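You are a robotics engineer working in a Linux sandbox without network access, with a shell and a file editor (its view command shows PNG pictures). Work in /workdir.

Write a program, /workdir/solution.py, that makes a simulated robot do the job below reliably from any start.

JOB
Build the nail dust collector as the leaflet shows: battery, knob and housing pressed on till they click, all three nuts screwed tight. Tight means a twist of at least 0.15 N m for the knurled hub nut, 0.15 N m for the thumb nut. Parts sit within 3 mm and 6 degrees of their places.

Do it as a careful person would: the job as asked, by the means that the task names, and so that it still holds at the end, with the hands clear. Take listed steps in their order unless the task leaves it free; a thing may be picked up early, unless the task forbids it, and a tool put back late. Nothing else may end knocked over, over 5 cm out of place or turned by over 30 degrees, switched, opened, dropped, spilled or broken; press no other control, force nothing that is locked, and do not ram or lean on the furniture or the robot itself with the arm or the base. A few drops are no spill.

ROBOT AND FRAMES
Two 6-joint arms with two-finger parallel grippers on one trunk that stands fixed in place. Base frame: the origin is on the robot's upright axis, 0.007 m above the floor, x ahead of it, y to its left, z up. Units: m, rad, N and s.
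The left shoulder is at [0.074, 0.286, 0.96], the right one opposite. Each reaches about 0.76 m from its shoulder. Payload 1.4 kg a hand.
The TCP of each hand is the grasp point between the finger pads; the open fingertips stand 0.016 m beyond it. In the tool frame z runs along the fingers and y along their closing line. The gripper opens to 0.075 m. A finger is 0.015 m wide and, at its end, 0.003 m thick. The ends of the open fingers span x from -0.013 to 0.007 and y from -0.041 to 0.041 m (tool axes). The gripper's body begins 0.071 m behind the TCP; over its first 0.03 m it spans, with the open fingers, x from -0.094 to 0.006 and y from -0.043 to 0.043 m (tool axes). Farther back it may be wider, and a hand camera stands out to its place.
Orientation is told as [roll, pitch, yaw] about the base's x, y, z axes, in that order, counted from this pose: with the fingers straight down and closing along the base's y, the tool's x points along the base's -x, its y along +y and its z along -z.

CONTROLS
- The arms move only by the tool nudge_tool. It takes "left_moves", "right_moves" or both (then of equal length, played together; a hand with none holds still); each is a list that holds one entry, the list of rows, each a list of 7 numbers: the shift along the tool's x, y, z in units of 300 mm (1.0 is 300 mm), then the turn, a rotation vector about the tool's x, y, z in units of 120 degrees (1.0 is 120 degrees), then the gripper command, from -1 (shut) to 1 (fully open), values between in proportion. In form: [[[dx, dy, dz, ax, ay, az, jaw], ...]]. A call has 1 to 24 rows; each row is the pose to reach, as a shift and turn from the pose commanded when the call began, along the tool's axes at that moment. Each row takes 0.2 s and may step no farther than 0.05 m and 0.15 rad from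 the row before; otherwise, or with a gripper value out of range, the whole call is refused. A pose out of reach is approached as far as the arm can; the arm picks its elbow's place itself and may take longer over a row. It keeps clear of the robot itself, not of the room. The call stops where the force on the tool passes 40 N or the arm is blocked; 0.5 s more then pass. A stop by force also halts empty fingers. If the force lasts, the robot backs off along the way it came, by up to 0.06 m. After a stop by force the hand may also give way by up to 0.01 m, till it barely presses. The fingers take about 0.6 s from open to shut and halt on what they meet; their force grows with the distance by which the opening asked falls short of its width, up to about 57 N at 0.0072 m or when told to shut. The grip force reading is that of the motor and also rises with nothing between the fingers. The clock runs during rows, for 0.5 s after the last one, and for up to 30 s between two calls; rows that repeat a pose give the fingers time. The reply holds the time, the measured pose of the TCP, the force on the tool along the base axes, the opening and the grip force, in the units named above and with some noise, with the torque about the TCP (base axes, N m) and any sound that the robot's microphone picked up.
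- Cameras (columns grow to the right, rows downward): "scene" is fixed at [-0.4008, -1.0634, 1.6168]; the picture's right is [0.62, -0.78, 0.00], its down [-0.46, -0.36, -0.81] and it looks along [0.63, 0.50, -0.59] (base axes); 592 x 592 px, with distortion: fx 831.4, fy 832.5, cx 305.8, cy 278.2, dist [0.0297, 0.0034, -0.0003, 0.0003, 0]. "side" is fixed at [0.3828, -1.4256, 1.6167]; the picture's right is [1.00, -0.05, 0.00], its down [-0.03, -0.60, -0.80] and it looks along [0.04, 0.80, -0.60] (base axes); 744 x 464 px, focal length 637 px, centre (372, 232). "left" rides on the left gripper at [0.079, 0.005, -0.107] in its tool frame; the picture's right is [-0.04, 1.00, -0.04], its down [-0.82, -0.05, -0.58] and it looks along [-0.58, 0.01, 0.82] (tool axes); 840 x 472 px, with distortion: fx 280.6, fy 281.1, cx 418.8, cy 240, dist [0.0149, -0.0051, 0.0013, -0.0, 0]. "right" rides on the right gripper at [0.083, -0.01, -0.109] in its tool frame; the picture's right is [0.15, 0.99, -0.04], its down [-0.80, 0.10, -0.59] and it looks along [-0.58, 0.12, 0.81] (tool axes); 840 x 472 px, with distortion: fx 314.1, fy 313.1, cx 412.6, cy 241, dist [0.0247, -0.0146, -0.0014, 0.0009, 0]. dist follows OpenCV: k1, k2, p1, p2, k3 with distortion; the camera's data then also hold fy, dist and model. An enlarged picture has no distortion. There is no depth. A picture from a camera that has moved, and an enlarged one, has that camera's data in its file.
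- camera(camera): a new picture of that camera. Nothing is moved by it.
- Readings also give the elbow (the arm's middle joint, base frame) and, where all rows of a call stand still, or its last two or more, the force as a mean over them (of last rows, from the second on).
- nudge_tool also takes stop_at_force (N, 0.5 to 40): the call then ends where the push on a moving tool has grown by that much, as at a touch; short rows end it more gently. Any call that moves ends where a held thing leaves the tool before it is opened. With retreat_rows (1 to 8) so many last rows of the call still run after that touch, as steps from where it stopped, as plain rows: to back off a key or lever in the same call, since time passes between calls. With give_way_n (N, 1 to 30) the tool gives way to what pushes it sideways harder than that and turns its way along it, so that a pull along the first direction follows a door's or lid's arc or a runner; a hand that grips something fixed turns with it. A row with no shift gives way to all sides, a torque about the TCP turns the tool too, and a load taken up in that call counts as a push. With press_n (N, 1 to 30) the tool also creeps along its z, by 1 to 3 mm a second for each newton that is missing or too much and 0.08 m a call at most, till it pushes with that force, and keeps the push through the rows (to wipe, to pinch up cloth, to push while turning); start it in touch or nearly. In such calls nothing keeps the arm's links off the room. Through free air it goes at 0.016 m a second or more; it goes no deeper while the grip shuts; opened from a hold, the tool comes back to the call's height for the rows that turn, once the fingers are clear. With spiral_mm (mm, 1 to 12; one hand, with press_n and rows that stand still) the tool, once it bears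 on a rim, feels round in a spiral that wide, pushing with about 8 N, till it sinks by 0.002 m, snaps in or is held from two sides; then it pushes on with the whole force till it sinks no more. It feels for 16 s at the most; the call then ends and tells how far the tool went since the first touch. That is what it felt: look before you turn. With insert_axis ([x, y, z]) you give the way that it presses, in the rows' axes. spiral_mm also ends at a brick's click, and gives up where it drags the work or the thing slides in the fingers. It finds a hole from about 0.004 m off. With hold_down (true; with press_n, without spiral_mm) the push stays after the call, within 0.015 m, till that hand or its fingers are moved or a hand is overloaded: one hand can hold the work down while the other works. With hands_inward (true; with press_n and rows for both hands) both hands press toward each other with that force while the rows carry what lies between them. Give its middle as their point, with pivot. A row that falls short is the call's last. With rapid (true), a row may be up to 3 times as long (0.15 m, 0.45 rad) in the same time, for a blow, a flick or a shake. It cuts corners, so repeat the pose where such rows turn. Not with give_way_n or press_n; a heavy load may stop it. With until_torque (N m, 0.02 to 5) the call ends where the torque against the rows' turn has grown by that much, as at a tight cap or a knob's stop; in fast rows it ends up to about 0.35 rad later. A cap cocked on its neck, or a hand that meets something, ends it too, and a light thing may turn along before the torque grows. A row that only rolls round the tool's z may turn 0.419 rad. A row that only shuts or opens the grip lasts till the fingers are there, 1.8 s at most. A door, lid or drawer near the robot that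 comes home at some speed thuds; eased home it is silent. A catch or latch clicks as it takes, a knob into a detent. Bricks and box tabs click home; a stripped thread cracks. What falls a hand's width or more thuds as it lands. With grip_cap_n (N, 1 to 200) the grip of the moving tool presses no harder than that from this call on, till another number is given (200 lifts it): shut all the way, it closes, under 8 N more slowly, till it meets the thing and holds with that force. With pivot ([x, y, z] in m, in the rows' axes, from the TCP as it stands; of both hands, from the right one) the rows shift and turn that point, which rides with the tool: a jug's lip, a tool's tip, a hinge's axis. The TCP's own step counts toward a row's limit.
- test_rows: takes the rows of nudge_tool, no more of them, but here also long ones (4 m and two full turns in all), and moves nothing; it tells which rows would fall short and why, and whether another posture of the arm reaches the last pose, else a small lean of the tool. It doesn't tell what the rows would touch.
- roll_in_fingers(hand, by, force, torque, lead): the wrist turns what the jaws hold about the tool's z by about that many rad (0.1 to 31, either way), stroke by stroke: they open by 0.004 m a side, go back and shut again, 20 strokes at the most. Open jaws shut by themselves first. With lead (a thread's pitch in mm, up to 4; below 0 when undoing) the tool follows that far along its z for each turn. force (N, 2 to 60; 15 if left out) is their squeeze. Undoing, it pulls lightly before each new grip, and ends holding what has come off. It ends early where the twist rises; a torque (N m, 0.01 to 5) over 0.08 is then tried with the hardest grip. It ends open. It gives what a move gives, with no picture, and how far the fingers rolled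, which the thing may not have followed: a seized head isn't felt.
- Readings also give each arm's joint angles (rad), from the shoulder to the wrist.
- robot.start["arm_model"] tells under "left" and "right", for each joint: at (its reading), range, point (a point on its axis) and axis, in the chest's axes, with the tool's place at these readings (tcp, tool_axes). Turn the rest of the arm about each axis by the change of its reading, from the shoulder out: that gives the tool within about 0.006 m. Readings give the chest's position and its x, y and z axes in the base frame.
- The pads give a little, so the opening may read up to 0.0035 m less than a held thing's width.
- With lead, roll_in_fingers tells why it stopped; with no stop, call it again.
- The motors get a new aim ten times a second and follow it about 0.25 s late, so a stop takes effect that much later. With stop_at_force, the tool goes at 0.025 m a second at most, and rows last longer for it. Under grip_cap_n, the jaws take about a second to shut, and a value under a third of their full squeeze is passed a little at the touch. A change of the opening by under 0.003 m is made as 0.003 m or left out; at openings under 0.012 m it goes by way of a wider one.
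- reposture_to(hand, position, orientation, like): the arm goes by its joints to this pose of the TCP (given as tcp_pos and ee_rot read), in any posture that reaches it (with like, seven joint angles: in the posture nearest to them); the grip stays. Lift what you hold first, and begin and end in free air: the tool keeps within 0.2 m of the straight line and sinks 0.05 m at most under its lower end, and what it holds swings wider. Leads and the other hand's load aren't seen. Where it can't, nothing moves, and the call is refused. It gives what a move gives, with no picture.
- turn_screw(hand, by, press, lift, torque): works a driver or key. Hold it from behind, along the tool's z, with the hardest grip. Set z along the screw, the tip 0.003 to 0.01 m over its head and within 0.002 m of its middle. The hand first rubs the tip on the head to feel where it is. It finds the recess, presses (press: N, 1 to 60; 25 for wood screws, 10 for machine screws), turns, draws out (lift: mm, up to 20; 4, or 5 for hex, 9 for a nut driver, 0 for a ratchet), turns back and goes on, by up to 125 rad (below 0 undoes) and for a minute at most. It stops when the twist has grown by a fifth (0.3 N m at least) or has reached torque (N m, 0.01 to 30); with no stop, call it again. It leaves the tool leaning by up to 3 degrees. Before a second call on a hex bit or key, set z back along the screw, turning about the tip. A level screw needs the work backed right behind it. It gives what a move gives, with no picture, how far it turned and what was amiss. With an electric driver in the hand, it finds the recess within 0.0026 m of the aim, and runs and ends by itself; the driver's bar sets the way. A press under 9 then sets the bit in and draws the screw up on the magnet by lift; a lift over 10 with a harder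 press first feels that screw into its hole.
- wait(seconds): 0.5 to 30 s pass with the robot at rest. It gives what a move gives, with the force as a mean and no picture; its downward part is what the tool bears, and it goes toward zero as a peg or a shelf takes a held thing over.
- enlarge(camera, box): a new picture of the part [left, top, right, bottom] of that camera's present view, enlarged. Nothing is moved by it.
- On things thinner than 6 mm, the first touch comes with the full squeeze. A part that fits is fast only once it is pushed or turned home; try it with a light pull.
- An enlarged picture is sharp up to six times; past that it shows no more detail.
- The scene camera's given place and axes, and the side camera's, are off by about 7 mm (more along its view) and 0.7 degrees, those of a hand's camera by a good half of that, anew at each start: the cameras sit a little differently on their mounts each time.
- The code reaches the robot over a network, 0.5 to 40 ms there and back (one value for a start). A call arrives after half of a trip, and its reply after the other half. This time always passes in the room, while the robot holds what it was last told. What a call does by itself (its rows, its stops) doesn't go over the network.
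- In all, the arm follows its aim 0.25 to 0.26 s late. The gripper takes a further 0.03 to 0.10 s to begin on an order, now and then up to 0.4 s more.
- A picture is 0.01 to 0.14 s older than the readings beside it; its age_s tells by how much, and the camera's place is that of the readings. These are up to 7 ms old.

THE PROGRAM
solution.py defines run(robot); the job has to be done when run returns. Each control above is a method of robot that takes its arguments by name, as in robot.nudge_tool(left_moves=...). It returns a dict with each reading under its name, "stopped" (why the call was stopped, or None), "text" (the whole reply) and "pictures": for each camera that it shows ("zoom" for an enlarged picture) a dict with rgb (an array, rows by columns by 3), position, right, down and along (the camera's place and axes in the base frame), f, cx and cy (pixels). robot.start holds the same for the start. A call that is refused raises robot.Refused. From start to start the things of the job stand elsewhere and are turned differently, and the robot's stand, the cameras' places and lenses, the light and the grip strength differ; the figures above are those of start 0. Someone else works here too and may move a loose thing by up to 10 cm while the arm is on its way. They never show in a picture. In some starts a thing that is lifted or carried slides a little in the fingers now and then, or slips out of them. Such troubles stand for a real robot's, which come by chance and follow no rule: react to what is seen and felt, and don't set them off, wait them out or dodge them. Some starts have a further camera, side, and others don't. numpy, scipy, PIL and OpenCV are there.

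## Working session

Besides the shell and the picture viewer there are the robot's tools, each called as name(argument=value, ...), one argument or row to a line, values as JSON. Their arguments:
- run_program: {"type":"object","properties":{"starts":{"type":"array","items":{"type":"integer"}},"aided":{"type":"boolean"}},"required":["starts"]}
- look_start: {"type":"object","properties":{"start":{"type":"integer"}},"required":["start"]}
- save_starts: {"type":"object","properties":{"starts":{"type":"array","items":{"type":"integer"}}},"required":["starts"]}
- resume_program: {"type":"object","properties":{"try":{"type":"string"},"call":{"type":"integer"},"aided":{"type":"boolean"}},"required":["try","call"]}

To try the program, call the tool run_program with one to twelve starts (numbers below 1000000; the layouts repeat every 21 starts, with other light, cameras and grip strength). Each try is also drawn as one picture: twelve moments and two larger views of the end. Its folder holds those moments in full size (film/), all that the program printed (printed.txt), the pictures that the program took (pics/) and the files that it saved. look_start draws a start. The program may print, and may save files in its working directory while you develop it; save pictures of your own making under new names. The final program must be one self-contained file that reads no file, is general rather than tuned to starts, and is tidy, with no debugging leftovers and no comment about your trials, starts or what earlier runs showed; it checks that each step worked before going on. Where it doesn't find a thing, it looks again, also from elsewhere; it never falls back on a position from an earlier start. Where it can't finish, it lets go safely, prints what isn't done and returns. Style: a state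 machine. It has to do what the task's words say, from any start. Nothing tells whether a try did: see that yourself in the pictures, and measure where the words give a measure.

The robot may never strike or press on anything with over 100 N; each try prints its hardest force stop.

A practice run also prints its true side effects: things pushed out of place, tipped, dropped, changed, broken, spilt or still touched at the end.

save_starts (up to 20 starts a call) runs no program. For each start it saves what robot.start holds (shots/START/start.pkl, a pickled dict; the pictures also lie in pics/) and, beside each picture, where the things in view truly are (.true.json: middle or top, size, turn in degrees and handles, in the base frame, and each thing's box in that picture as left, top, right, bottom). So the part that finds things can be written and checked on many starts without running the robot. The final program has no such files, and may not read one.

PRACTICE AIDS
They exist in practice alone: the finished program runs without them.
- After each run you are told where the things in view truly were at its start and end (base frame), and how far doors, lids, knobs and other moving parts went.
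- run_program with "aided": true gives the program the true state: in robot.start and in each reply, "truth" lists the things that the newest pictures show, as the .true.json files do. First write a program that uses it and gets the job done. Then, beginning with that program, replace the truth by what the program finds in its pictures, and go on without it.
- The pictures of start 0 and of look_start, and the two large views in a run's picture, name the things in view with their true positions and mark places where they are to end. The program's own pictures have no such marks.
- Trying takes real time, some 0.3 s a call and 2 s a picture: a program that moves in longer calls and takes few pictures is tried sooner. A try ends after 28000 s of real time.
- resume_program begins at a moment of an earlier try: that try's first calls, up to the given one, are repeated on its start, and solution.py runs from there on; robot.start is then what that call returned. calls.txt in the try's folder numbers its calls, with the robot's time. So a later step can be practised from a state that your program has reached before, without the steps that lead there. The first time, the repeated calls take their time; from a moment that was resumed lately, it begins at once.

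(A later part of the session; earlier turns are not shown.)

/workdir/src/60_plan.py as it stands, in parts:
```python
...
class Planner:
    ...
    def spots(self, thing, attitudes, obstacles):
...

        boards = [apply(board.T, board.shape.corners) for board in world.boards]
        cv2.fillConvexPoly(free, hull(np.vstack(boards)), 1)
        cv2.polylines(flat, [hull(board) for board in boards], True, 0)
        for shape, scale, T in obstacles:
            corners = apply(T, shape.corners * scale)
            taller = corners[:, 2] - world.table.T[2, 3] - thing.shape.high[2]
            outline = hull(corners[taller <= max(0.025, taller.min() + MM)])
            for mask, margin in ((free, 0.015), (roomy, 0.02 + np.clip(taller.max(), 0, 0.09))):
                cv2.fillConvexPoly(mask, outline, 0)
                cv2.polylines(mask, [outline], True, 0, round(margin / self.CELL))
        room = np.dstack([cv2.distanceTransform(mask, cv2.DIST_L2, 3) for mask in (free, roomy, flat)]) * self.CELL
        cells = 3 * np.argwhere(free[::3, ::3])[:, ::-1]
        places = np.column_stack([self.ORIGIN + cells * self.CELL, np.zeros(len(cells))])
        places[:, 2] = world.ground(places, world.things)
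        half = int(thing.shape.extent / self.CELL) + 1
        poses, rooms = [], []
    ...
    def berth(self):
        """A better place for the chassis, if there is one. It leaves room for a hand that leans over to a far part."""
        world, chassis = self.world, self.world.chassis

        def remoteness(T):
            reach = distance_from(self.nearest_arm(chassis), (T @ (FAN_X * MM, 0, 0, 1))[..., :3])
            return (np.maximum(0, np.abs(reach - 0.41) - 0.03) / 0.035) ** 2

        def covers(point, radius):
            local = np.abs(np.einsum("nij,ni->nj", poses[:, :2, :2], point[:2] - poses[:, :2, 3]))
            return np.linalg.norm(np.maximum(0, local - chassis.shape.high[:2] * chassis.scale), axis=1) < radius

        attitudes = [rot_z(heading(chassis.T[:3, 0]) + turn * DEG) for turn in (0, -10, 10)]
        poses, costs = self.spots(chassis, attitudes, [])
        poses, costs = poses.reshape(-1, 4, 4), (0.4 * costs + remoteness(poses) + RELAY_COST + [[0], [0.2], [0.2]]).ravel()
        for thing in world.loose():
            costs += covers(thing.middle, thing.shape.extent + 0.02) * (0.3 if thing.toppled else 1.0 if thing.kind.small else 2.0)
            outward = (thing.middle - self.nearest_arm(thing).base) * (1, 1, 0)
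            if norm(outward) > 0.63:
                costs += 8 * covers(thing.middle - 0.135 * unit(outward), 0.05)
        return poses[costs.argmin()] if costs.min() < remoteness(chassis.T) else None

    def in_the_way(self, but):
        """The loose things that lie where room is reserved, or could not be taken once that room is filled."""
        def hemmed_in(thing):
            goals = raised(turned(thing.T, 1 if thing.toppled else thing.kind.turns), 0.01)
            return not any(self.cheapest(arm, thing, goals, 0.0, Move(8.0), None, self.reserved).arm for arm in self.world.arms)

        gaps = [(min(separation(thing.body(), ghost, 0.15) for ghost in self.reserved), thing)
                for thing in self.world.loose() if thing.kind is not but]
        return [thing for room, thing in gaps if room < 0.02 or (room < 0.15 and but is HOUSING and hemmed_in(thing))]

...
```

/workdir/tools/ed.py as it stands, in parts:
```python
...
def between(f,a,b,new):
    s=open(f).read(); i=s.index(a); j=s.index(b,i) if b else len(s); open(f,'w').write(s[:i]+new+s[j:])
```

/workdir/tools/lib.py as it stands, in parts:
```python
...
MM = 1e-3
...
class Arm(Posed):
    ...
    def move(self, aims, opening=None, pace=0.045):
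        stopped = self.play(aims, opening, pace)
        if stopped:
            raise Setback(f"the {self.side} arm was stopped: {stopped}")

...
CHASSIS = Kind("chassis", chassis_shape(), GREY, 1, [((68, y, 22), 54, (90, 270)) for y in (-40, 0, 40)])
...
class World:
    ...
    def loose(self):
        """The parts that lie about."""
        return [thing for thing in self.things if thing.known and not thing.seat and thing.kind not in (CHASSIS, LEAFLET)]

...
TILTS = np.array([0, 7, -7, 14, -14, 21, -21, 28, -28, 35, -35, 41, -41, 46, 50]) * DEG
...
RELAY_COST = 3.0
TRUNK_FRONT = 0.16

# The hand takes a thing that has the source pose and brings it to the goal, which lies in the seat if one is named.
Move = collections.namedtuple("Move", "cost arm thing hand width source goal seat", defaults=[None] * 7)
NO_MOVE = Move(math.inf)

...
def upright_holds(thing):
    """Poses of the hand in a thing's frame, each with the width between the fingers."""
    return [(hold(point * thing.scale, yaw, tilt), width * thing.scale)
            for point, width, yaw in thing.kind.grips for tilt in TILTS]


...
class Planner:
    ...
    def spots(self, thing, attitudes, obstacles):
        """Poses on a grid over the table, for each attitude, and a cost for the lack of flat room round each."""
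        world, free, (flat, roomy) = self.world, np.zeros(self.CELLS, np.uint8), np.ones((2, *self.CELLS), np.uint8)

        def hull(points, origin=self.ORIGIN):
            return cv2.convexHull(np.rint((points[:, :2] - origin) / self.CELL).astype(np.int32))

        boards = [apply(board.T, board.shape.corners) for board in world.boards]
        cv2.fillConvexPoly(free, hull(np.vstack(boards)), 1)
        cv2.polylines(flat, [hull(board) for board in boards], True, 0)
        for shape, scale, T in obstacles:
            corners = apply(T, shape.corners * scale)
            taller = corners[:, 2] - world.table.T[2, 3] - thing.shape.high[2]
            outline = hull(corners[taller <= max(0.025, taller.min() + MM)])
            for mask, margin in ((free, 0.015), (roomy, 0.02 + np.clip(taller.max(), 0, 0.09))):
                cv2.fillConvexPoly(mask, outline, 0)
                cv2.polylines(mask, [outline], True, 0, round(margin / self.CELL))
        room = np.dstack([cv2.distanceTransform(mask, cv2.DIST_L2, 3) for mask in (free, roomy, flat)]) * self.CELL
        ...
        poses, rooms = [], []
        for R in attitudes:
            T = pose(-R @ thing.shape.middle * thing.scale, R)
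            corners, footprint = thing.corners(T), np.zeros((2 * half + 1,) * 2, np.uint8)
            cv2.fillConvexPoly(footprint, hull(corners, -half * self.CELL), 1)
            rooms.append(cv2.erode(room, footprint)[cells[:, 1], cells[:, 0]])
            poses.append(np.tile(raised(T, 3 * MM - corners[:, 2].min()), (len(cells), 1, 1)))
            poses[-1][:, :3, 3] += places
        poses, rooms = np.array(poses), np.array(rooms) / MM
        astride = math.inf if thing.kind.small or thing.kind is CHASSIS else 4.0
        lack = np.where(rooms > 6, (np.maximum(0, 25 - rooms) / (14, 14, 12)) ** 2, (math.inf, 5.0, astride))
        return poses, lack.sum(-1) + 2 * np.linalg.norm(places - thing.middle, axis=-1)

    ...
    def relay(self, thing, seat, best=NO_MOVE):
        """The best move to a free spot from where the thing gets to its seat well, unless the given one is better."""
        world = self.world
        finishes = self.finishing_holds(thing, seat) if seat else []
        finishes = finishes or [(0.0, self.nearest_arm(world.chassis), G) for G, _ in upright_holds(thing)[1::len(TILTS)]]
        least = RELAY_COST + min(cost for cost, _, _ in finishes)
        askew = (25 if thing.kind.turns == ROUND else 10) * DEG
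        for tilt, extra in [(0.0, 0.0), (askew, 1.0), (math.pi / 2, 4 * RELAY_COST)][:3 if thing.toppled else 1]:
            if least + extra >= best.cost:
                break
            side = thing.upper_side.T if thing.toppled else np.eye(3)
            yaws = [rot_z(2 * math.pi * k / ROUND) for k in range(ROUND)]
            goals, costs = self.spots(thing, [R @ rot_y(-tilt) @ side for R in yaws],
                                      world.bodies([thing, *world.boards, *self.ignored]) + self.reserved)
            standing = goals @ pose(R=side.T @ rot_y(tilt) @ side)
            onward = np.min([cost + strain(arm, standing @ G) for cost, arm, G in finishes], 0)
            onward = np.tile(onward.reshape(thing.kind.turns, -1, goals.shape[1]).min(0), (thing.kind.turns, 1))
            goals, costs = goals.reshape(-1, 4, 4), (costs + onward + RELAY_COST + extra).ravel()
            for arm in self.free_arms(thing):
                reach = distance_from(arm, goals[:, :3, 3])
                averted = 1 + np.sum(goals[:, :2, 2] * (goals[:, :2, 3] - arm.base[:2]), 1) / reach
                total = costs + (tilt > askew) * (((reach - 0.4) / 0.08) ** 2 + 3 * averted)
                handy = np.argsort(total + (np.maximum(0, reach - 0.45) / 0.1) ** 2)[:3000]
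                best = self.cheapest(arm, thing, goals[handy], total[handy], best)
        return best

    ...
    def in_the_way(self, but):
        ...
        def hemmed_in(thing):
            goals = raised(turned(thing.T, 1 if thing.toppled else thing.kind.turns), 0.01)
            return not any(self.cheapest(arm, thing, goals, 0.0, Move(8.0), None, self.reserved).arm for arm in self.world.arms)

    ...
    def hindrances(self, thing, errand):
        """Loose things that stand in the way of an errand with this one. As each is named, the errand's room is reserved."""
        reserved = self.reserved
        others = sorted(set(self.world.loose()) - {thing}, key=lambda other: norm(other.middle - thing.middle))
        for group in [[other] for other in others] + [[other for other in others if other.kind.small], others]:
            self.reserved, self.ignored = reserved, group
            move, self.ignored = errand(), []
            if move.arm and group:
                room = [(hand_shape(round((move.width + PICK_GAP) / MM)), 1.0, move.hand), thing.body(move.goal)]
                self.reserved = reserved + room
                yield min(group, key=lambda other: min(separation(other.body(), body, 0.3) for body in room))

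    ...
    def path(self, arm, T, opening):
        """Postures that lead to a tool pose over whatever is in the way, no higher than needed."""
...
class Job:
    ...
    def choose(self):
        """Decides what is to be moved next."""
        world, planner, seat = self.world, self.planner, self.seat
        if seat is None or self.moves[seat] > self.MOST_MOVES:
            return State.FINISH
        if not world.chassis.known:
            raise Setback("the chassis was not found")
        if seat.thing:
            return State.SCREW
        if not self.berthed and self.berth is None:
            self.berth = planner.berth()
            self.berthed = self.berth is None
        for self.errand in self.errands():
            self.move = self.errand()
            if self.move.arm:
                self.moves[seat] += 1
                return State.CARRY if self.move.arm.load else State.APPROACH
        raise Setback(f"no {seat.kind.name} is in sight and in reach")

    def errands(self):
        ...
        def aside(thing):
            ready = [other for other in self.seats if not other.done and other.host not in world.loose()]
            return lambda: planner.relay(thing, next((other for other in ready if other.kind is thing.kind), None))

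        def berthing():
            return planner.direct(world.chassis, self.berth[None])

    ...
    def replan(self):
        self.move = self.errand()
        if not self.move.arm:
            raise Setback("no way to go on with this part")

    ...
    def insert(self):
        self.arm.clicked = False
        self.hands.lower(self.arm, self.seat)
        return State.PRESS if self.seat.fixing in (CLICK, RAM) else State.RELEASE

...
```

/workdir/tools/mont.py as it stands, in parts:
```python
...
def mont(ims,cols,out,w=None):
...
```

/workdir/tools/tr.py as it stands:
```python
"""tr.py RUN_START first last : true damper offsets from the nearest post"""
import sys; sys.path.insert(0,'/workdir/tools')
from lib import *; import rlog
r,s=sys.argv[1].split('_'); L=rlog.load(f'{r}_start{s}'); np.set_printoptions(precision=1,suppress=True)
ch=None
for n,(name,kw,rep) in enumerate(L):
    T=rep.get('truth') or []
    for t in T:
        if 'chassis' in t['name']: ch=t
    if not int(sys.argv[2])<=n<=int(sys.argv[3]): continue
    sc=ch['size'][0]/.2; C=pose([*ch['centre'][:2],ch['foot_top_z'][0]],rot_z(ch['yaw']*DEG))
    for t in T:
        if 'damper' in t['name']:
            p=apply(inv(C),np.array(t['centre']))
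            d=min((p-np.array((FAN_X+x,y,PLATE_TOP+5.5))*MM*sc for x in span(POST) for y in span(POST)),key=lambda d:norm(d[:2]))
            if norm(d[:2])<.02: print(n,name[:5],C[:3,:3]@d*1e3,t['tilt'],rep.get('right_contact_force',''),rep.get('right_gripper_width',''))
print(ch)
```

```bash
cd /workdir && export OMP_NUM_THREADS=1; cat > /tmp/e.py <<'E'
import sys; sys.path.insert(0,'tools'); from ed import *
f='src/60_plan.py'
sub(f,'''        world, free, (flat, roomy) = self.world, np.zeros(self.CELLS, np.uint8), np.ones((2, *self.CELLS), np.uint8)
''','''        world, roomy, flat = self.world, np.zeros(self.CELLS, np.uint8), np.ones(self.CELLS, np.uint8)
''')
sub(f,'''        cv2.fillConvexPoly(free, hull(np.vstack(boards)), 1)
''','''        cv2.fillConvexPoly(roomy, hull(np.vstack(boards)), 1)
        delicate = thing.kind.small or thing.kind is CHASSIS
        free = cv2.dilate(roomy, np.ones((3, 3)), iterations=0 if delicate else 6)
''')
sub(f,'''        astride = math.inf if thing.kind.small or thing.kind is CHASSIS else 4.0
''','')
sub(f,'(math.inf, 5.0, astride)','(math.inf, 5.0, math.inf if delicate else 4.0)')
sub(f,'np.array(poses), np.array(rooms) / MM','np.array(poses), np.minimum(rooms, 1.0) / MM')
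sub(f,'for G, _ in upright_holds(thing)[1::len(TILTS)]]','for k in (1, 5, 9)\n                                for G, _ in upright_holds(thing)[k::len(TILTS)]]')
sub(f,'''# The hand takes a thing that has the source pose and brings it to the goal, which lies in the seat if one is named.
Move = collections.namedtuple("Move", "cost arm thing hand width source goal seat", defaults=[None] * 7)
NO_MOVE''','''

class Move(collections.namedtuple("Move", "cost arm thing hand width source goal seat", defaults=[None] * 7)):
    """The hand takes a thing that has the source pose and brings it to the goal, which lies in the seat if one is named."""

    def __bool__(self):
        return self.arm is not None


NO_MOVE''')
sub(f,'Move(8.0), None, self.reserved).arm','Move(8.0), None, self.reserved)')
sub(f,'if move.arm and group','if move and group')
sub(f,'TRUNK_FRONT = 0.16\n\n\n','TRUNK_FRONT = 0.16\n\n')
f='src/80_job.py'
between(f,'            ready = [other','        def berthing','''            own = next((other for other in self.seats
                        if other.kind is thing.kind and not other.done and other.host not in world.loose()), None)
            return lambda: own and planner.relay(thing, own) or planner.relay(thing, None)

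''')
sub(f,'if self.move.arm:','if self.move:')
sub(f,'if not self.move.arm:','if not self.move:')
E
python /tmp/e.py; cat src/*.py > tools/lib.py; python tools/dry.py 10; time ./dr 22 41
```

```text
The dust collector is built.
10 moves 24 sim 660 cpu 15 r 0.540->0.439 hits 6 (63, -0.2) motoR chasR filtR knobR battR filtR grilR grilR nutR
 1 22 moves 23 sim 635 cpu 14 r 0.544->0.447 hits 1 (32, -0.1) motoR knobR chasR battR dampL dampL grilR grilR
 1 24 moves 19 sim 572 cpu 12 r 0.470->0.470 hits 18 (134, -1.4) battR impeR dampL grilR
 1 26 moves 17 sim 536 cpu 8 r 0.486->0.486 hits 0  battR grilR
 1 28 moves 21 sim 589 cpu 13 r 0.519->0.446 hits 15 (160, -1.2) battR knobR nutR chasR battR grilR
 1 Not done: knob pressed on till it clicks; battery pressed on till it clicks; damper put in place; damper put in place; damper put in place; damper put in place; m
 1 30 moves 19 sim 330 cpu 25 r 0.527->0.527 hits 18 (32, -0.2) filtR filtR filtR filtR filtR filtR filtR filtR filtR filtR filtR filtR filtR filtR filtR filtR filtR
 1 32 moves 20 sim 577 cpu 10 r 0.560->0.472 hits 1 (17, -0.3) knobR chasR battR grilR grilR
 1 34 moves 18 sim 513 cpu 9 r 0.446->0.446 hits 0  battR housL grilR
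 1 36 moves 17 sim 514 cpu 7 r 0.537->0.537 hits 0  battR grilR
 1 38 moves 20 sim 588 cpu 12 r 0.489->0.489 hits 0  battR dampL dampL dampL grilR
 1 40 moves 19 sim 542 cpu 10 r 0.451->0.451 hits 0  battR dampL grilR nutR
 1 23 moves 18 sim 530 cpu 10 r 0.448->0.448 hits 0  battR housL grilR
 1 25 moves 18 sim 532 cpu 8 r 0.425->0.425 hits 0  battR dampL grilR
 1 27 moves 17 sim 516 cpu 9 r 0.509->0.509 hits 0  battR grilR
 1 29 moves 18 sim 519 cpu 11 r 0.398->0.445 hits 0  battR motoL grilR
 1 31 moves 23 sim 657 cpu 15 r 0.542->0.445 hits 4 (385, -2.9) motoR chasR filtR knobR battR filtR grilR nutR
 1 33 moves 19 sim 551 cpu 10 r 0.445->0.445 hits 0  battR dampL dampL grilR
 1 35 moves 22 sim 613 cpu 14 r 0.533->0.533 hits 19 (113, -3.9) nutR battR dampL dampL housL grilR grilR
 1 37 moves 18 sim 528 cpu 9 r 0.433->0.433 hits 0  battR dampL grilR
 1 39 moves 19 sim 549 cpu 10 r 0.590->0.492 hits 0  knobR chasR battR grilR
 1 41 moves 19 sim 553 cpu 10 r 0.485->0.485 hits 0  battR dampL housL grilR
real	2m0.778s
user	3m41.745s
sys	0m4.023s
```

```bash
cd /workdir && grep -E "STATE (appr)" /tmp/dry/30/my.txt | head -6; python - <<'E'
import sys; sys.path.insert(0,'tools'); from mont import mont; import cv2
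mont([cv2.imread(f'/tmp/dry/{n}.png') for n in ('start30',)],1,'/tmp/m.png',800)
E
```

```text
[6 p0 17s] STATE approach knob filter right cost 14.4 [ 610. -255.] r 0.50 tilt 14 w 3
[21 p0 37s] STATE approach knob filter right cost 14.2 [ 610. -255.] r 0.55 tilt 14 w 30
[36 p0 55s] STATE approach knob filter right cost 14.0 [ 610. -255.] r 0.55 tilt 14 w 30
[51 p0 71s] STATE approach knob filter right cost 14.0 [ 610. -255.] r 0.55 tilt 14 w 30
[66 p0 87s] STATE approach knob filter right cost 14.0 [ 610. -255.] r 0.55 tilt 14 w 30
[81 p0 103s] STATE approach knob filter right cost 14.0 [ 610. -255.] r 0.55 tilt 14 w 30
```

View /tmp/m.png

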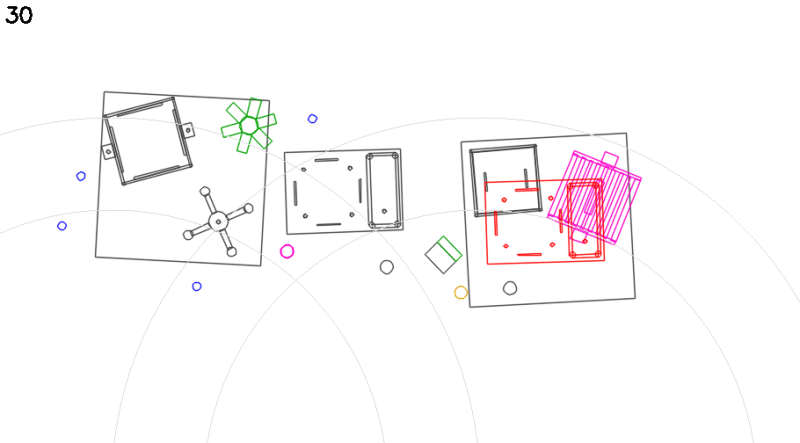

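```bash
cd /workdir && export OMP_NUM_THREADS=1; cat > /tmp/e.py <<'E'
import sys; sys.path.insert(0,'tools'); from ed import *
f='src/60_plan.py'
sub(f,'(free, 0.015)','(free, 0.02)')
sub(f,'if room < 0.02 or','if room < 0.01 or')
sub(f,'(0.3 if thing.toppled else 1.0 if thing.kind.small else 2.0)','(0.3 if thing.toppled else 0.5 + 35 * thing.shape.extent)')
E
python /tmp/e.py; ./lg 020_127 268 300 'STATE|sight . d|held|mv|SETB|exam|CALL|fit' | cut -c1-120; python tools/show.py 020_start127 3 600 126 128 130 131 132 133
```

```text
268 p121  held damper ok 0.79/0.72 err [2.2 4.8 -1.7] tilt 0/3 
268 p121  fit [0.8 0. 13.7 1.3 0.2 -0.] lag [-0.1 -0.2 -1.6] F [2.2 -0.1 0.5] 
268 p121  STATE release damper 
269 p121  mv r 3 F [-0.6 -1.4 0.1] w 21.2 0.1 z 0.7902 
270 p121  mv r 3 F [0.1 0.2 -2.2] w 21.2 0.1 z 0.8101 
271 p121  mv r 1 F [-0.1 -0.1 -1.2] w 21.2 0.1 z 0.81 
272 p122  sight r damper ok 0.77 sh 0.86 su 3 [-0.9 -0.2 1.1 -4.3 -38.5 3.7] err [1.4 4.9 -1.7] tilt 2/0 
272 p122  fit [1.2 0.3 -0.5 18.2 -34. -0.1] lag [1.1 1. 1.3] F [-0.1 -0.1 -1.2] 
272 p122  STATE check damper 
272 p122  STATE choose damper scale 0.956 cpu 41 real 448 
272 p122  STATE approach damper damper left cost 4.6 seat r 0.35 tilt 35 w 13 
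273 p122  mv r 17 F [1.1 -1.4 0.2] w 74.8 0.0 z 1.0424 
274 p122  mv l 10 F [0.1 -0.3 0.5] w 29.2 0.1 z 0.8339 
275 p123  exam left damper ok 0.91 sh 1.00 [407.9 275.4 751.8] err [4.3 2. -2.3] tilt 0/0 
276 p123  mv l 4 F [0.7 0.8 1.7] w 29.2 0.0 z 0.7917 
277 p124  sight l damper ok 0.91 sh 1.00 su 0 [-0.1 -0.8 0.3 13.7 5.8 18.1] err [4.4 1.3 -2.3] tilt 0/0 
277 p124  STATE grasp damper 
278 p124  mv l 5 F [-0.7 0.1 1.2] w 29.2 0.0 z 0.7674 
279 p125  sight l damper ok 0.81 sh 1.00 su 0 [-0.2 -0.2 0.2 9.2 1.6 12.5] err [4.5 1.1 -2.3] tilt 0/0 
280 p125  mv l 3 F [-0.4 0.3 2.5] w 29.2 0.1 z 0.7639 
281 p125  mv l 12 F [-1.3 0.6 2.6] w 12.0 3.9 z 0.7635 
282 p125  mv l 3 F [-0.4 -0.5 -1.8] w 12.0 2.9 z 0.7929 
283 p126  sight l damper ok 0.64 sh 0.72 su 3 [0.3 -0.6 -0.1 8.3 9.5 -5.3] err [3.8 1.3 -0.7] tilt 1/0 
283 p126  STATE carry damper damper left cost 3.9 seat r 0.35 tilt 35 w 12 
284 p126  mv l 18 F [-0.3 0.1 0.8] w 12.0 3.5 z 0.8203 
285 p126  mv l 2 F [0.3 -1.3 0.7] w 12.0 3.3 z 0.8199 
285 p126  STATE insert damper 
286 p127  held damper ok 0.60/0.64 err [2.5 0.9 -3.4] tilt 0/1 
286 p127  fit [-5.7 -1.7 41.1 4.1 -3.1 -0.] lag [-0. 0.2 -1.] F [0.3 -1.3 0.7] 
287 p127  mv l 4 F [-2.1 2.0 1.1] w 12.0 3.5 z 0.8023 
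288 p128  sight l damper NO 0.64 sh 0.71 su 3 [0. 0. 0. 0. 0. 0.] err [3. -0.6 -3.9] tilt 0/0 
288 p128  held damper ok 0.57/0.64 err [3. -0.6 -3.9] tilt 0/0 
288 p128  fit [-0.5 0.7 22.7 0.8 -0.6 -0.] lag [0.6 -0.5 -0.4] F [-2.1 2. 1.1] 
289 p128  mv l 4 F [-2.0 2.7 -0.1] w 12.0 3.4 z 0.7998 
290 p129  sight l damper NO 0.64 sh 0.71 su 3 [0. 0. 0. 0. 0. 0.] err [2.4 -1.3 -4.6] tilt 0/0 
290 p129  held damper ok 0.57/0.64 err [2.4 -1.3 -4.6] tilt 0/0 
290 p129  fit [0.7 0.5 20.2 0.1 -3.2 -0.] lag [-0.3 -0.6 -1.1] F [-2. 2.7 -0.1] 
291 p129  mv l 4 F [0.9 -0.9 1.7] w 12.0 3.2 z 0.7978 
292 p130  held damper ok 0.58/0.64 err [2.3 -1.4 -4.4] tilt 0/0 
292 p130  fit [0.6 0.6 18.4 -1. -5.8 0.] lag [-0.4 -1. -2.4] F [0.9 -0.9 1.7] 
293 p130  mv l 4 F [0.1 0.1 3.0] w 12.0 3.7 z 0.7958 
294 p131  sight l damper ok 0.64 sh 0.67 su 2 [-2. 0.2 0.1 -3.7 -50.8 2.5] err [3.9 -3.4 -5.3] tilt 3/4 
294 p131  held damper ok 0.14/0.64 err [3.9 -3.4 -5.3] tilt 3/4 
294 p131  fit [2.3 -1.5 17.5 -43.2 -42.6 0.5] lag [-0. -0.1 -3.1] F [0.1 0.1 3.] 
294 p131  STATE release damper 
295 p131  mv l 3 F [-2.2 2.7 -0.8] w 21.6 0.1 z 0.7936 
296 p131  mv l 3 F [-1.5 0.9 -0.1] w 21.6 0.1 z 0.8137 
297 p131  mv l 1 F [1.1 0.7 -0.5] w 21.6 0.2 z 0.8136 
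298 p132  sight l damper NO 0.20 sh 0.49 su 9 [0. 0. 0. 0. 0. 0.] err [5.8 -37.2 -2.8] tilt 0/90 
299 p133  sight l damper NO 0.05 sh 0.85 su 2 [0. 0. 0. 0. 0. 0.] err [5.8 -37.1 -2.9] tilt 0/90 
299 p133  SETBACK release the damper is not where it was expected 
299 p133  STATE recover damper 
300 p133  mv r 0 F [1.5 -0.2 1.2] w 74.8 0.1 z 1.0424 
```

View /tmp/m.png

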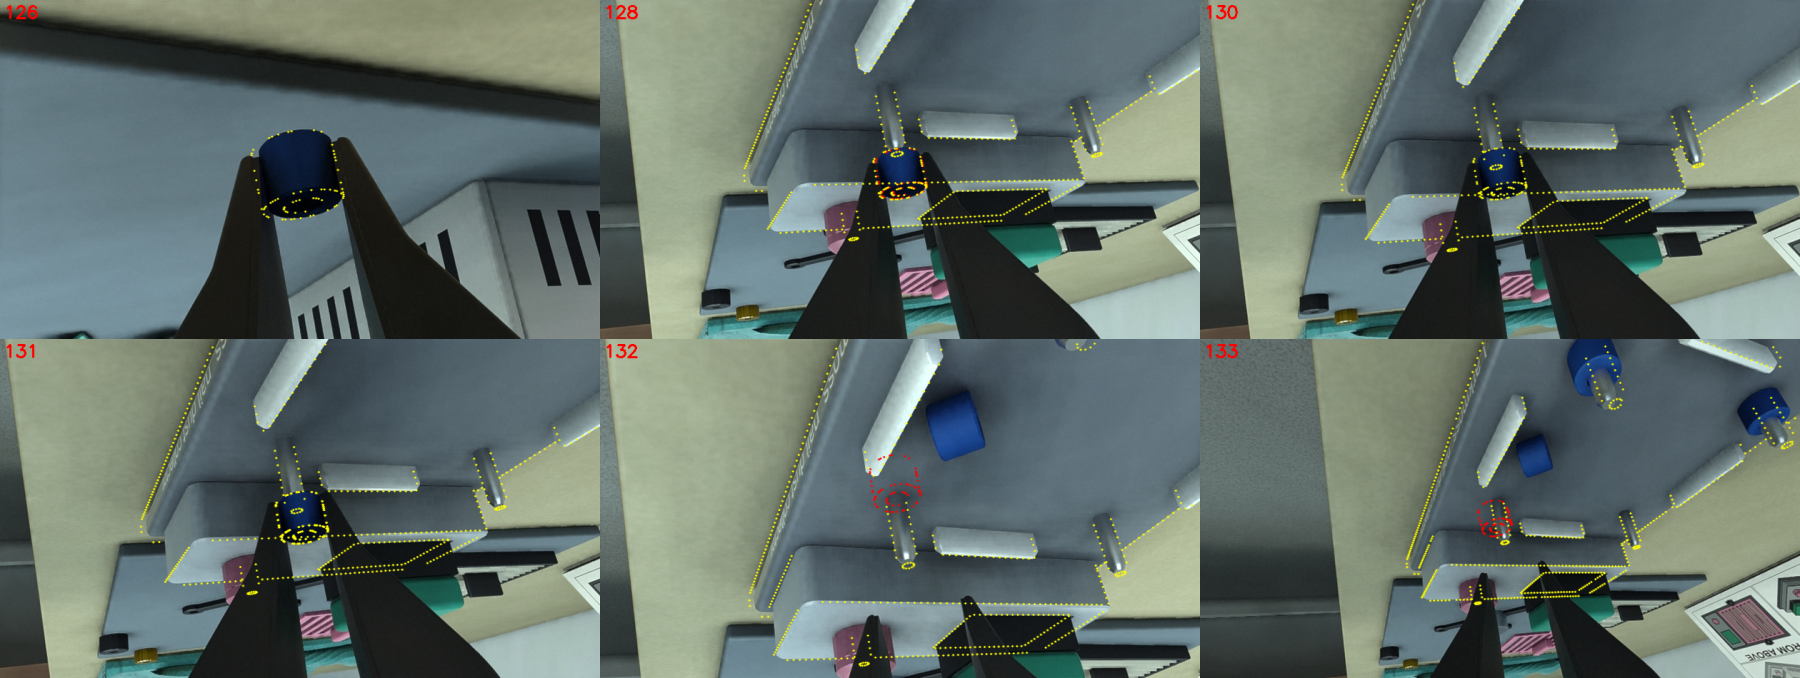

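```bash
cd /workdir && export OMP_NUM_THREADS=1; python tools/tr.py 020_127 286 295; ./lg 020_127 300 313 'STATE|ok|SETB|CALL' | cut -c1-120;  ./lg 020_127 345 358 'STATE|held|SETB|CALL|fit' | cut -c1-120; python tools/tr.py 020_127 345 356; ./lg 020_127 359 570 'STATE (appr|carry)|SETB|CALL' | cut -c1-120
```

```text
286 enlar [-0.3 -0.4  0.3] 0  
286 enlar [ 0.6 -0.   0.3] 0  
286 enlar [-6.9  0.7 43.3] 1  
287 nudge [-0.3 -0.4  0.3] 0 [-0.1, -0.1, 0.2] 0.0748
287 nudge [ 0.6 -0.   0.3] 0 [-0.1, -0.1, 0.2] 0.0748
287 nudge [-1.9  3.7 25.3] 0 [-0.1, -0.1, 0.2] 0.0748
288 enlar [-0.3 -0.4  0.3] 0  
288 enlar [ 0.6 -0.   0.3] 0  
288 enlar [-1.9  3.7 25.3] 0  
289 nudge [-0.3 -0.4  0.3] 0 [-0.3, -0.6, 1.2] 0.0748
289 nudge [ 0.6 -0.   0.3] 0 [-0.3, -0.6, 1.2] 0.0748
289 nudge [ 0.1  3.7 23.3] 0 [-0.3, -0.6, 1.2] 0.0748
290 enlar [-0.3 -0.4  0.3] 0  
290 enlar [ 0.6 -0.   0.3] 0  
290 enlar [ 0.1  3.7 23.3] 0  
291 nudge [-0.3 -0.4  0.3] 0 [0.6, 0.4, 0.3] 0.0748
291 nudge [ 0.6 -0.   0.3] 0 [0.6, 0.4, 0.3] 0.0748
291 nudge [ 0.1  3.7 21.3] 0 [0.6, 0.4, 0.3] 0.0748
292 enlar [-0.3 -0.4  0.3] 0  
292 enlar [ 0.6 -0.   0.3] 0  
292 enlar [ 0.1  3.7 21.3] 0  
293 nudge [-0.3 -0.4  0.3] 0 [0.8, -0.5, 0.8] 0.0748
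293 nudge [ 0.6 -0.   0.3] 0 [0.8, -0.5, 0.8] 0.0748
293 nudge [ 0.1  3.7 21.3] 4 [0.8, -0.5, 0.8] 0.0748
294 enlar [-0.3 -0.4  0.3] 0  
294 enlar [ 0.6 -0.   0.3] 0  
294 enlar [ 0.1  3.7 21.3] 4  
295 nudge [-0.3 -0.4  0.3] 0 [0.5, 0.1, 0.1] 0.0748
295 nudge [ 0.6 -0.   0.3] 0 [0.5, 0.1, 0.1] 0.0748
{'name': 'collector chassis', 'centre': [0.486, -0.169, 0.769], 'size': [0.191, 0.134, 0.042], 'yaw': -85.0, 'tilt': 0, 'foot_top_z': [0.748, 0.79]}
303 p133  STATE search damper 
309 p139  exam side damper ok 0.68 sh 1.00 [448.3 -145.1 763.5] err [3.4 1.9 -4.2] tilt 34/90 
309 p139  STATE choose damper scale 0.956 cpu 45 real 505 
309 p139  STATE approach damper damper right cost 6.0 seat r 0.42 tilt 16 w 13 
312 p140  exam right damper ok 0.79 sh 0.87 [448.4 -144.1 761.8] err [3.2 -0.6 -6.1] tilt 86/90 
312 p140  SETBACK approach no way to go on with this part 
312 p140  STATE recover damper 
345 p152  held damper ok 0.58/0.68 err [4.1 -1.4 -4.7] tilt 0/2 
345 p152  fit [1.2 -1.1 23.2 -1.1 -3.5 0.] lag [-0.6 0.6 -2.] F [-3.5 1.8 0.7] 
347 p153  held damper ok 0.60/0.68 err [3.5 -1.5 -5.] tilt 0/2 
347 p153  fit [0.5 -0.2 20.8 2.1 -1. -0.] lag [-0.7 0.6 -1.5] F [0.2 0. 0.5] 
349 p154  held damper ok 0.39/0.66 err [3.2 -1.4 -4.7] tilt 2/4 
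349 p154  fit [0.4 -0.2 18.2 -34.3 -21.3 0.2] lag [-0.5 0.6 -1.2] F [-1.4 1.3 0.] 
351 p155  held damper ok 0.62/0.66 err [3.7 -2. -4.9] tilt 1/3 
351 p155  fit [0.8 -0.6 17.9 -19.6 -10.2 0.1] lag [-0.3 1.4 -3.5] F [-2.6 2.1 1.9] 
353 p156  held damper ok 0.15/0.70 err [4.3 -3. -6.] tilt 7/9 
353 p156  fit [1.8 -2.1 16.9 -108.9 -68.5 0.5] lag [-1.2 1.7 -3.4] F [0.4 -0.6 1.6] 
353 p156  STATE release damper 
358 p158  SETBACK release the damper is not where it was expected 
358 p158  STATE recover damper 
345 enlar [-0.3 -0.4  0.3] 0  
345 enlar [ 0.6 -0.   0.3] 0  
345 enlar [-0.9  1.7 26.3] 2  
346 nudge [-0.3 -0.4  0.3] 0 [1.4, 0.8, -0.2] 0.0752
346 nudge [ 0.6 -0.   0.3] 0 [1.4, 0.8, -0.2] 0.0752
346 nudge [-0.9  2.7 24.3] 2 [1.4, 0.8, -0.2] 0.0752
347 enlar [-0.3 -0.4  0.3] 0  
347 enlar [ 0.6 -0.   0.3] 0  
347 enlar [-0.9  2.7 24.3] 2  
348 nudge [-0.3 -0.4  0.3] 0 [0.8, 0.3, -0.7] 0.0752
348 nudge [ 0.6 -0.   0.3] 0 [0.8, 0.3, -0.7] 0.0752
348 nudge [-0.9  2.7 21.3] 4 [0.8, 0.3, -0.7] 0.0752
349 enlar [-0.3 -0.4  0.3] 0  
349 enlar [ 0.6 -0.   0.3] 0  
349 enlar [-0.9  2.7 21.3] 4  
350 nudge [-0.3 -0.4  0.3] 0 [0.4, -1.0, -0.6] 0.0752
350 nudge [ 0.6 -0.   0.3] 0 [0.4, -1.0, -0.6] 0.0752
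350 nudge [-0.9  2.7 21.3] 3 [0.4, -1.0, -0.6] 0.0752
351 enlar [-0.3 -0.4  0.3] 0  
351 enlar [ 0.6 -0.   0.3] 0  
351 enlar [-0.9  2.7 21.3] 3  
352 nudge [-0.3 -0.4  0.3] 0 [0.5, 0.0, -0.4] 0.0752
352 nudge [ 0.6 -0.   0.3] 0 [0.5, 0.0, -0.4] 0.0752
352 nudge [-0.9  2.7 21.3] 9 [0.5, 0.0, -0.4] 0.0752
353 enlar [-0.3 -0.4  0.3] 0  
353 enlar [ 0.6 -0.   0.3] 0  
353 enlar [-0.9  2.7 21.3] 9  
354 nudge [-0.3 -0.4  0.3] 0 [0.2, 0.3, 0.2] 0.0752
354 nudge [ 0.6 -0.   0.3] 0 [0.2, 0.3, 0.2] 0.0752
354 nudge [-3.9  3.7 16.3] 55 [0.2, 0.3, 0.2] 0.0752
355 nudge [-0.3 -0.4  0.3] 0 [0.1, -0.1, 0.4] 0.0752
355 nudge [ 0.6 -0.   0.3] 0 [0.1, -0.1, 0.4] 0.0752
355 nudge [-3.9  3.7 16.3] 55 [0.1, -0.1, 0.4] 0.0752
356 nudge [-0.3 -0.4  0.3] 0 [-0.4, -0.7, 0.3] 0.0752
356 nudge [ 0.6 -0.   0.3] 0 [-0.4, -0.7, 0.3] 0.0752
356 nudge [-3.9  3.7 16.3] 54 [-0.4, -0.7, 0.3] 0.0752
{'name': 'collector chassis', 'centre': [0.486, -0.169, 0.769], 'size': [0.191, 0.134, 0.042], 'yaw': -85.0, 'tilt': 0, 'foot_top_z': [0.748, 0.79]}
367 p163  STATE approach damper damper right cost 6.3 [520. -480.] r 0.41 tilt 28 w 13 
380 p168  STATE carry damper damper right cost 6.1 [520.6 -492.9] r 0.41 tilt 21 w 12 
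389 p170  STATE approach damper damper right cost 16.9 [412.9 105.6] r 0.42 tilt 28 w 13 
403 p175  STATE carry damper damper right cost 19.6 [420.3 -15.] r 0.42 tilt 14 w 9 
412 p177  STATE approach damper damper left cost 8.2 [413.4 103.4] r 0.47 tilt 28 w 13 
426 p182  STATE carry damper damper left cost 7.5 [414.4 102.9] r 0.48 tilt 28 w 12 
435 p184  STATE approach damper damper right cost 1.2 seat r 0.54 tilt 21 w 13 
442 p187  SETBACK approach the damper is not where it was expected 
451 p192  STATE approach damper damper right cost 0.4 seat r 0.50 tilt 14 w 13 
462 p196  STATE carry damper damper right cost 1.1 seat r 0.50 tilt 14 w 12 
480 p204  STATE approach damper damper left cost 22.8 [418.7 101.3] r 0.47 tilt 21 w 11 
496 p209  STATE carry damper damper left cost 20.5 [420.3 105.] r 0.47 tilt 21 w 9 
506 p211  STATE approach damper damper left cost 18.3 [419.6 102.4] r 0.41 tilt 7 w 11 
517 p215  STATE carry damper damper left cost 18.5 [419.6 102.4] r 0.41 tilt 7 w 9 
526 p217  STATE approach damper damper left cost 9.4 [413.4 103.4] r 0.40 tilt 28 w 13 
536 p221  STATE carry damper damper left cost 10.0 [413.1 106.1] r 0.40 tilt 14 w 11 
544 p223  STATE approach damper damper right cost 1.2 seat r 0.54 tilt 21 w 13 
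556 p227  STATE carry damper damper right cost 0.4 seat r 0.54 tilt 15 w 12 
567 p232  CALL nudge_tool | stopped in row 4 (right hand): the held thing left the tool; the commanded pose is now the m
567 p232  SETBACK insert the right arm was stopped: stopped in row 4 (right hand): the held thing left the tool; the com
```

```bash
cd /workdir && export OMP_NUM_THREADS=1; ./lg 020_127 439 442 'sight|exam' | cut -c1-120; ./lg 020_127 552 600 'STATE (car|appr)|held|SETB|CALL|fit|mv|ok' | grep -v chassis | head -30 | cut -c1-120; python tools/tr.py 020_127 560 568 | awk 'NR%3==0' | grep nudge;  ./lg 020_127 1015 1040 'STATE|held|SETB|CALL|fit' | cut -c1-120
```

```text
439 p185  exam right damper ok 0.93 sh 1.00 [415.4 101. 761.1] err [2.7 -0.9 -0.9] tilt 1/180 
441 p186  sight r damper NO 0.01 sh 1.00 su 0 [0. 0. 0. 0. 0. 0.] err [-81.3 -30.9 -1.9] tilt 1/90 
442 p187  exam right damper NO 0.15 sh 0.98 [412.7 102.1 761.1] 
552 p226  sight r damper ok 0.83 sh 1.00 su 5 [-1.3 0.2 0.2 24.7 -5.2 122.1] err [4.3 2.4 -2.9] tilt 2/180 
553 p226  mv r 3 F [-1.9 -3.3 1.2] w 29.2 0.0 z 0.7777 
554 p226  mv r 12 F [-2.1 -3.6 0.7] w 11.6 3.3 z 0.7778 
555 p226  mv r 3 F [0.3 -0.5 -0.7] w 11.6 3.5 z 0.8043 
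556 p227  sight r damper ok 0.75 sh 0.66 su 5 [-0.6 -0.1 -0.1 -1.2 -11. 0.3] err [4.5 2.9 -1.3] tilt 2/180 
556 p227  STATE carry damper damper right cost 0.4 seat r 0.54 tilt 15 w 12 
557 p227  mv r 11 F [5.2 2.0 0.0] w 11.6 3.0 z 0.8176 
558 p228  sight r damper ok 0.78 sh 0.66 su 2 [-0.1 -0. 0. -0.6 -4.4 0.1] err [3.6 -0.1 -5.9] tilt 0/178 
558 p228  held damper ok 0.66/0.78 err [3.6 -0.1 -5.9] tilt 0/178 
558 p228  fit [2. 1.6 37.1 -6. -5.5 0.] lag [0.8 -1.2 0.8] F [5.2 2. 0.] 
559 p228  mv r 4 F [0.6 -0.2 0.5] w 11.6 3.3 z 0.8061 
560 p229  sight r damper ok 0.83 sh 0.66 su 1 [-0.1 0. 0.1 0.6 -0.1 -0.1] err [4.5 -0.2 -6.1] tilt 0/178 
560 p229  held damper ok 0.69/0.83 err [4.5 -0.2 -6.1] tilt 0/178 
560 p229  fit [1.7 1.8 25.8 -0.1 -7.8 -0.] lag [-0.1 -1.8 -0.9] F [0.6 -0.2 0.5] 
561 p229  mv r 3 F [-2.1 0.0 0.6] w 11.6 3.4 z 0.8043 
562 p230  sight r damper ok 0.83 sh 0.66 su 1 [-0.1 0. 0.2 -0.7 0.7 0.2] err [3.9 -0.1 -6.9] tilt 1/177 
562 p230  held damper ok 0.72/0.83 err [3.9 -0.1 -6.9] tilt 1/177 
562 p230  fit [0.7 -0.9 24. 1.1 2.2 -0.] lag [-0.9 -1.1 -1.4] F [-2.1 0. 0.6] 
563 p230  mv r 4 F [0.2 0.2 0.4] w 11.6 3.2 z 0.8018 
564 p231  held damper ok 0.72/0.83 err [4.3 -0.2 -6.3] tilt 1/177 
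564 p231  fit [-0. -1. 21.5 -0.2 3.3 0.] lag [-0.4 -0.6 -1.9] F [0.2 0.2 0.4] 
565 p231  mv r 4 F [-1.6 0.0 0.9] w 11.6 4.2 z 0.799 
566 p232  sight r damper ok 0.83 sh 0.66 su 1 [-0.1 -0. 0.2 0.2 0.8 0.] err [4.2 0.1 -6.] tilt 1/177 
566 p232  held damper ok 0.72/0.83 err [4.2 0.1 -6.] tilt 1/177 
566 p232  fit [0.7 -0.8 18.8 -1.2 4.3 0.] lag [-1. -0.6 -2.3] F [-1.6 0. 0.9] 
567 p232  mv r 4 F [1.0 0.3 2.5] w 11.6 3.4 z 0.7964 
567 p232  CALL nudge_tool | stopped in row 4 (right hand): the held thing left the tool; the commanded pose is now the m
567 p232  SETBACK insert the right arm was stopped: stopped in row 4 (right hand): the held thing left the tool; the com
568 p232  mv r 0 F [0.9 0.1 1.2] w 11.6 2.6 z 0.7967 
569 p232  mv r 2 F [-0.3 -0.3 1.5] w 11.6 3.5 z 0.7967 
561 nudge [ 0.6 -0.   0.3] 0 [-2.1, 0.0, 0.6] 0.0116
563 nudge [0.1 0.7 0.3] 0 [0.2, 0.2, 0.4] 0.0116
565 nudge [-0.3 -0.4  0.3] 0 [-1.6, 0.0, 0.9] 0.0116
565 nudge [-2.1  0.1 22.3] 177 [-1.6, 0.0, 0.9] 0.0116
567 nudge [ 0.6 -0.   0.3] 0 [1.0, 0.3, 2.5] 0.0116
1016 p397  held filter ok 0.75/0.74 err [1.5 -2.1 -5.9] tilt 0/1 
1016 p397  fit [5.8 0.1 9. 1.1 -14.5 -0.9] lag [-4.5 -1.7 -4.4] F [-1.9 -0.9 4.1] 
1018 p398  held filter ok 0.74/0.74 err [1.4 -2.5 -5.5] tilt 0/1 
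1018 p398  fit [7.7 0.6 8.4 2. -23. -3.9] lag [-7.3 -3. -6.3] F [-4.4 -1.5 5.6] 
1020 p399  held filter ok 0.73/0.74 err [2.1 -2.7 -5.8] tilt 1/1 
1020 p399  fit [8.4 0.6 8.2 3.9 -25.4 -1.2] lag [-8.8 -3.3 -8.6] F [-3. -0.3 8.8] 
1022 p400  held filter ok 0.73/0.74 err [1.1 -2.6 -4.7] tilt 1/0 
1022 p400  fit [3.2 -0.4 10.3 -0.2 1.9 -0.6] lag [-4.9 -2.7 -1.5] F [-0.2 0.2 -0.4] 
1024 p401  held filter ok 0.71/0.74 err [0.8 -1.5 -4.6] tilt 1/1 
1024 p401  fit [0.1 -0.9 10.4 -3.3 6.2 -2.5] lag [-4.7 -2.1 -1.] F [2.1 1.6 0.4] 
1026 p402  held filter ok 0.81/0.74 err [1.6 -1.7 -4.6] tilt 2/2 
1026 p402  fit [-4.5 -1.2 9.4 -9.3 21.6 -1.6] lag [-1. 0.1 0.5] F [-1.1 -0.7 -0.8] 
1028 p403  held filter ok 0.83/0.74 err [0.8 -1.2 -4.4] tilt 1/1 
1028 p403  fit [-3.2 0.1 9.6 -4.2 8.5 -0.4] lag [1.5 0.7 1.7] F [1.6 -0.2 0.8] 
1030 p404  held filter ok 0.76/0.74 err [1.4 -1.4 -4.6] tilt 1/1 
1030 p404  fit [-1.6 -0.1 10.4 -5.4 4.7 4.1] lag [2.9 2.3 2.3] F [-1.3 -0.9 0.8] 
1032 p405  held filter ok 0.73/0.74 err [1.9 -1.2 -5.2] tilt 1/1 
1032 p405  fit [-1.2 0. 10.8 -4.5 5. 1.8] lag [3.3 3.1 2.3] F [-1.7 -1.6 -0.6] 
1034 p406  held filter ok 0.72/0.74 err [1.6 -1.3 -4.6] tilt 1/1 
1034 p406  fit [1.8 3. 11.4 8.5 -8. 0.8] lag [1.4 1.1 1.5] F [-1.6 -0.2 0.] 
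1036 p407  held filter ok 0.73/0.74 err [1.1 -1.8 -4.7] tilt 1/0 
1036 p407  fit [1.3 3.5 11.3 6.8 -6. 2.1] lag [0.7 -0.4 1.1] F [0.9 0. 0.5] 
1037 p407  SETBACK insert the filter could not be lined up 
1037 p407  STATE recover filter 
1040 p407  STATE choose filter scale 0.956 cpu 118 real 2316 
1040 p407  STATE carry filter filter right cost 2.5 seat r 0.45 tilt 34 w 2 
```

```bash
cd /workdir && export OMP_NUM_THREADS=1; ./lg 020_127 975 1015 'STATE|SETB|CALL|fit' | cut -c1-120;  ./lg 020_127 1040 1100 'STATE|SETB|CALL|fit' | cut -c1-120 | head -24; python tools/show.py 020_start127 3 600 392 394 396 399 402 406
```

```text
976 p377  fit [1.5 -1.1 9.7 2.1 -7.3 -5.6] lag [-3.9 3.3 -3.9] F [-1. 0.4 4.6] 
978 p378  fit [1.6 -0.9 9.6 -0.1 -9.3 -3.9] lag [-4.2 2.5 -6.] F [-3.3 -1.6 10.6] 
980 p379  fit [-0.8 -0.1 10.2 10.7 5.3 6.2] lag [-2.6 2. -0.4] F [1.4 -0.1 -0.9] 
982 p380  fit [-2. 2.1 10.5 12.6 15. 2.7] lag [-0.6 0.6 0.4] F [-0.9 -0.9 0.7] 
984 p381  fit [-1. 2.1 10.4 12.2 6. 2.5] lag [0.7 0.1 1.5] F [1. 0.3 0.3] 
986 p382  fit [0.4 1.4 11.9 7.6 2.2 2.3] lag [0.4 -0.1 1.] F [-1.2 -0.2 1.5] 
988 p383  fit [0.7 0.6 10. 4.2 -1.8 -0.1] lag [0.7 -0.1 0.1] F [-0.8 -0.2 3.4] 
990 p384  fit [1.2 0.9 9.9 1.7 -1.6 -4.1] lag [0.2 -0.7 -2.5] F [-4.4 -1.5 5.5] 
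992 p385  fit [1.2 0.8 9.5 1.9 -7.3 -4.7] lag [-0.3 -0. -4.5] F [-6.9 -2.1 10.7] 
994 p386  fit [0.8 0.9 10.2 1.9 -4.6 -3.8] lag [-0.7 0.3 0.5] F [-0.9 -0.5 0.2] 
996 p387  fit [0.2 0.7 10.7 -0.2 -2.9 -1.7] lag [-0.9 -0.7 1.1] F [0.5 0.8 0.7] 
998 p388  fit [-0.6 0.1 10.9 -2.6 0.5 2.6] lag [-0.8 -0.5 1.7] F [0.3 0.1 -1.3] 
1000 p389  fit [-0.2 0.2 10.4 -0.7 -3. 3.] lag [-1.4 -0.5 -0.7] F [1.9 0.8 1.8] 
1002 p390  fit [0.6 0.6 9.9 1.3 -8.1 3.1] lag [-2. -0.8 -2.9] F [-0.8 -0.1 4.1] 
1004 p391  fit [1. 0.8 9.3 6.5 -7.2 -0.4] lag [-3.1 -1. -4.9] F [-2.9 0. 8.1] 
1006 p392  fit [-0. 0.5 10.3 5.6 -0.9 0.5] lag [-2.8 -1. 0.] F [-0.1 0.8 -1.3] 
1008 p393  fit [-2.1 -0.8 10. 0.9 9.3 -1.2] lag [-0. -0.6 1.2] F [0.2 0.3 -0.3] 
1010 p394  fit [1. -1.4 12.3 -3.7 4.1 6.2] lag [0.8 0.1 0.9] F [-1.6 -1.1 -0.8] 
1012 p395  fit [1.6 -1. 10.6 -2.4 4.1 0.7] lag [0.3 -0.3 -0.4] F [0. -0.8 1.7] 
1014 p396  fit [5.2 0. 9.2 3.5 -13.8 -0.4] lag [-2.8 -1.2 -1.8] F [1.3 0.5 3.9] 
1040 p407  STATE choose filter scale 0.956 cpu 118 real 2316 
1040 p407  STATE carry filter filter right cost 2.5 seat r 0.45 tilt 34 w 2 
1041 p407  STATE insert filter 
1042 p408  fit [-1.5 1.2 29.2 4.2 6.2 2.] lag [0.6 0.1 -2.] F [0.1 0. 0.4] 
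1044 p409  fit [0.2 0.4 13.1 2.3 -2.8 0.1] lag [0.7 -0.8 -2.8] F [0.1 -0.1 0.3] 
1046 p410  fit [0.8 0.6 9.7 2.9 -4.4 0.4] lag [0.1 -0.8 -2.2] F [-0.9 0.6 2.4] 
1048 p411  fit [1. 0.9 9.7 2.8 -2.4 -2.3] lag [-0.5 -1.4 -4.7] F [-4.3 -1.8 6.5] 
1050 p412  fit [-0.5 -0. 11. -1.8 5.9 -2.] lag [0.5 -1.1 -0.2] F [2.1 1.4 -2.4] 
1052 p413  fit [2.1 0.5 10. -0.3 -8.8 3.8] lag [-0.9 -1.8 -2.] F [1.3 0.5 1.6] 
1054 p414  fit [3.1 0.8 9.9 1.5 -11.9 4.1] lag [-2.6 -1.7 -4.4] F [0.5 -0.1 6.8] 
1056 p415  fit [0.2 -0.7 11.2 -5.3 1.7 3.2] lag [-0.4 -1.1 0.] F [2.5 2.1 -1.4] 
1058 p416  fit [0.4 -0.7 10.4 -6.1 2.5 3.2] lag [-0.4 -1. -1.8] F [-1.3 -0.9 0.1] 
1060 p417  fit [-0.3 -0.3 7.7 3.9 0.3 -3.7] lag [-0. -0.6 -2.1] F [0.2 -0.6 1.] 
1062 p418  fit [-0.1 -0.1 4.8 2.9 0.4 -3.3] lag [0.1 -0.9 -2.1] F [0.4 0.5 1.1] 
1064 p419  fit [-0.9 0.3 0.5 6.4 -3.3 0.7] lag [0. -0.5 -2.] F [-1.3 -1.2 -0.1] 
1064 p419  STATE release filter 
1068 p420  fit [-2.4 0.5 1.2 -1.6 -3.6 -0.] lag [-0.4 -1. 0.] F [0.1 1.1 -0.8] 
1068 p420  STATE check filter 
1068 p420  STATE choose grille scale 0.956 cpu 121 real 2371 
1068 p420  STATE approach grille grille right cost 0.5 seat r 0.47 tilt 7 w 11 
1072 p422  STATE grasp grille 
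1078 p424  STATE carry grille grille right cost 0.1 seat r 0.47 tilt 7 w 10 
1079 p424  STATE insert grille 
1080 p425  fit [-2.3 -1.7 36.1 -6.6 10.3 -5.2] lag [0.2 0.1 -0.3] F [1.3 0.6 -0.4] 
```

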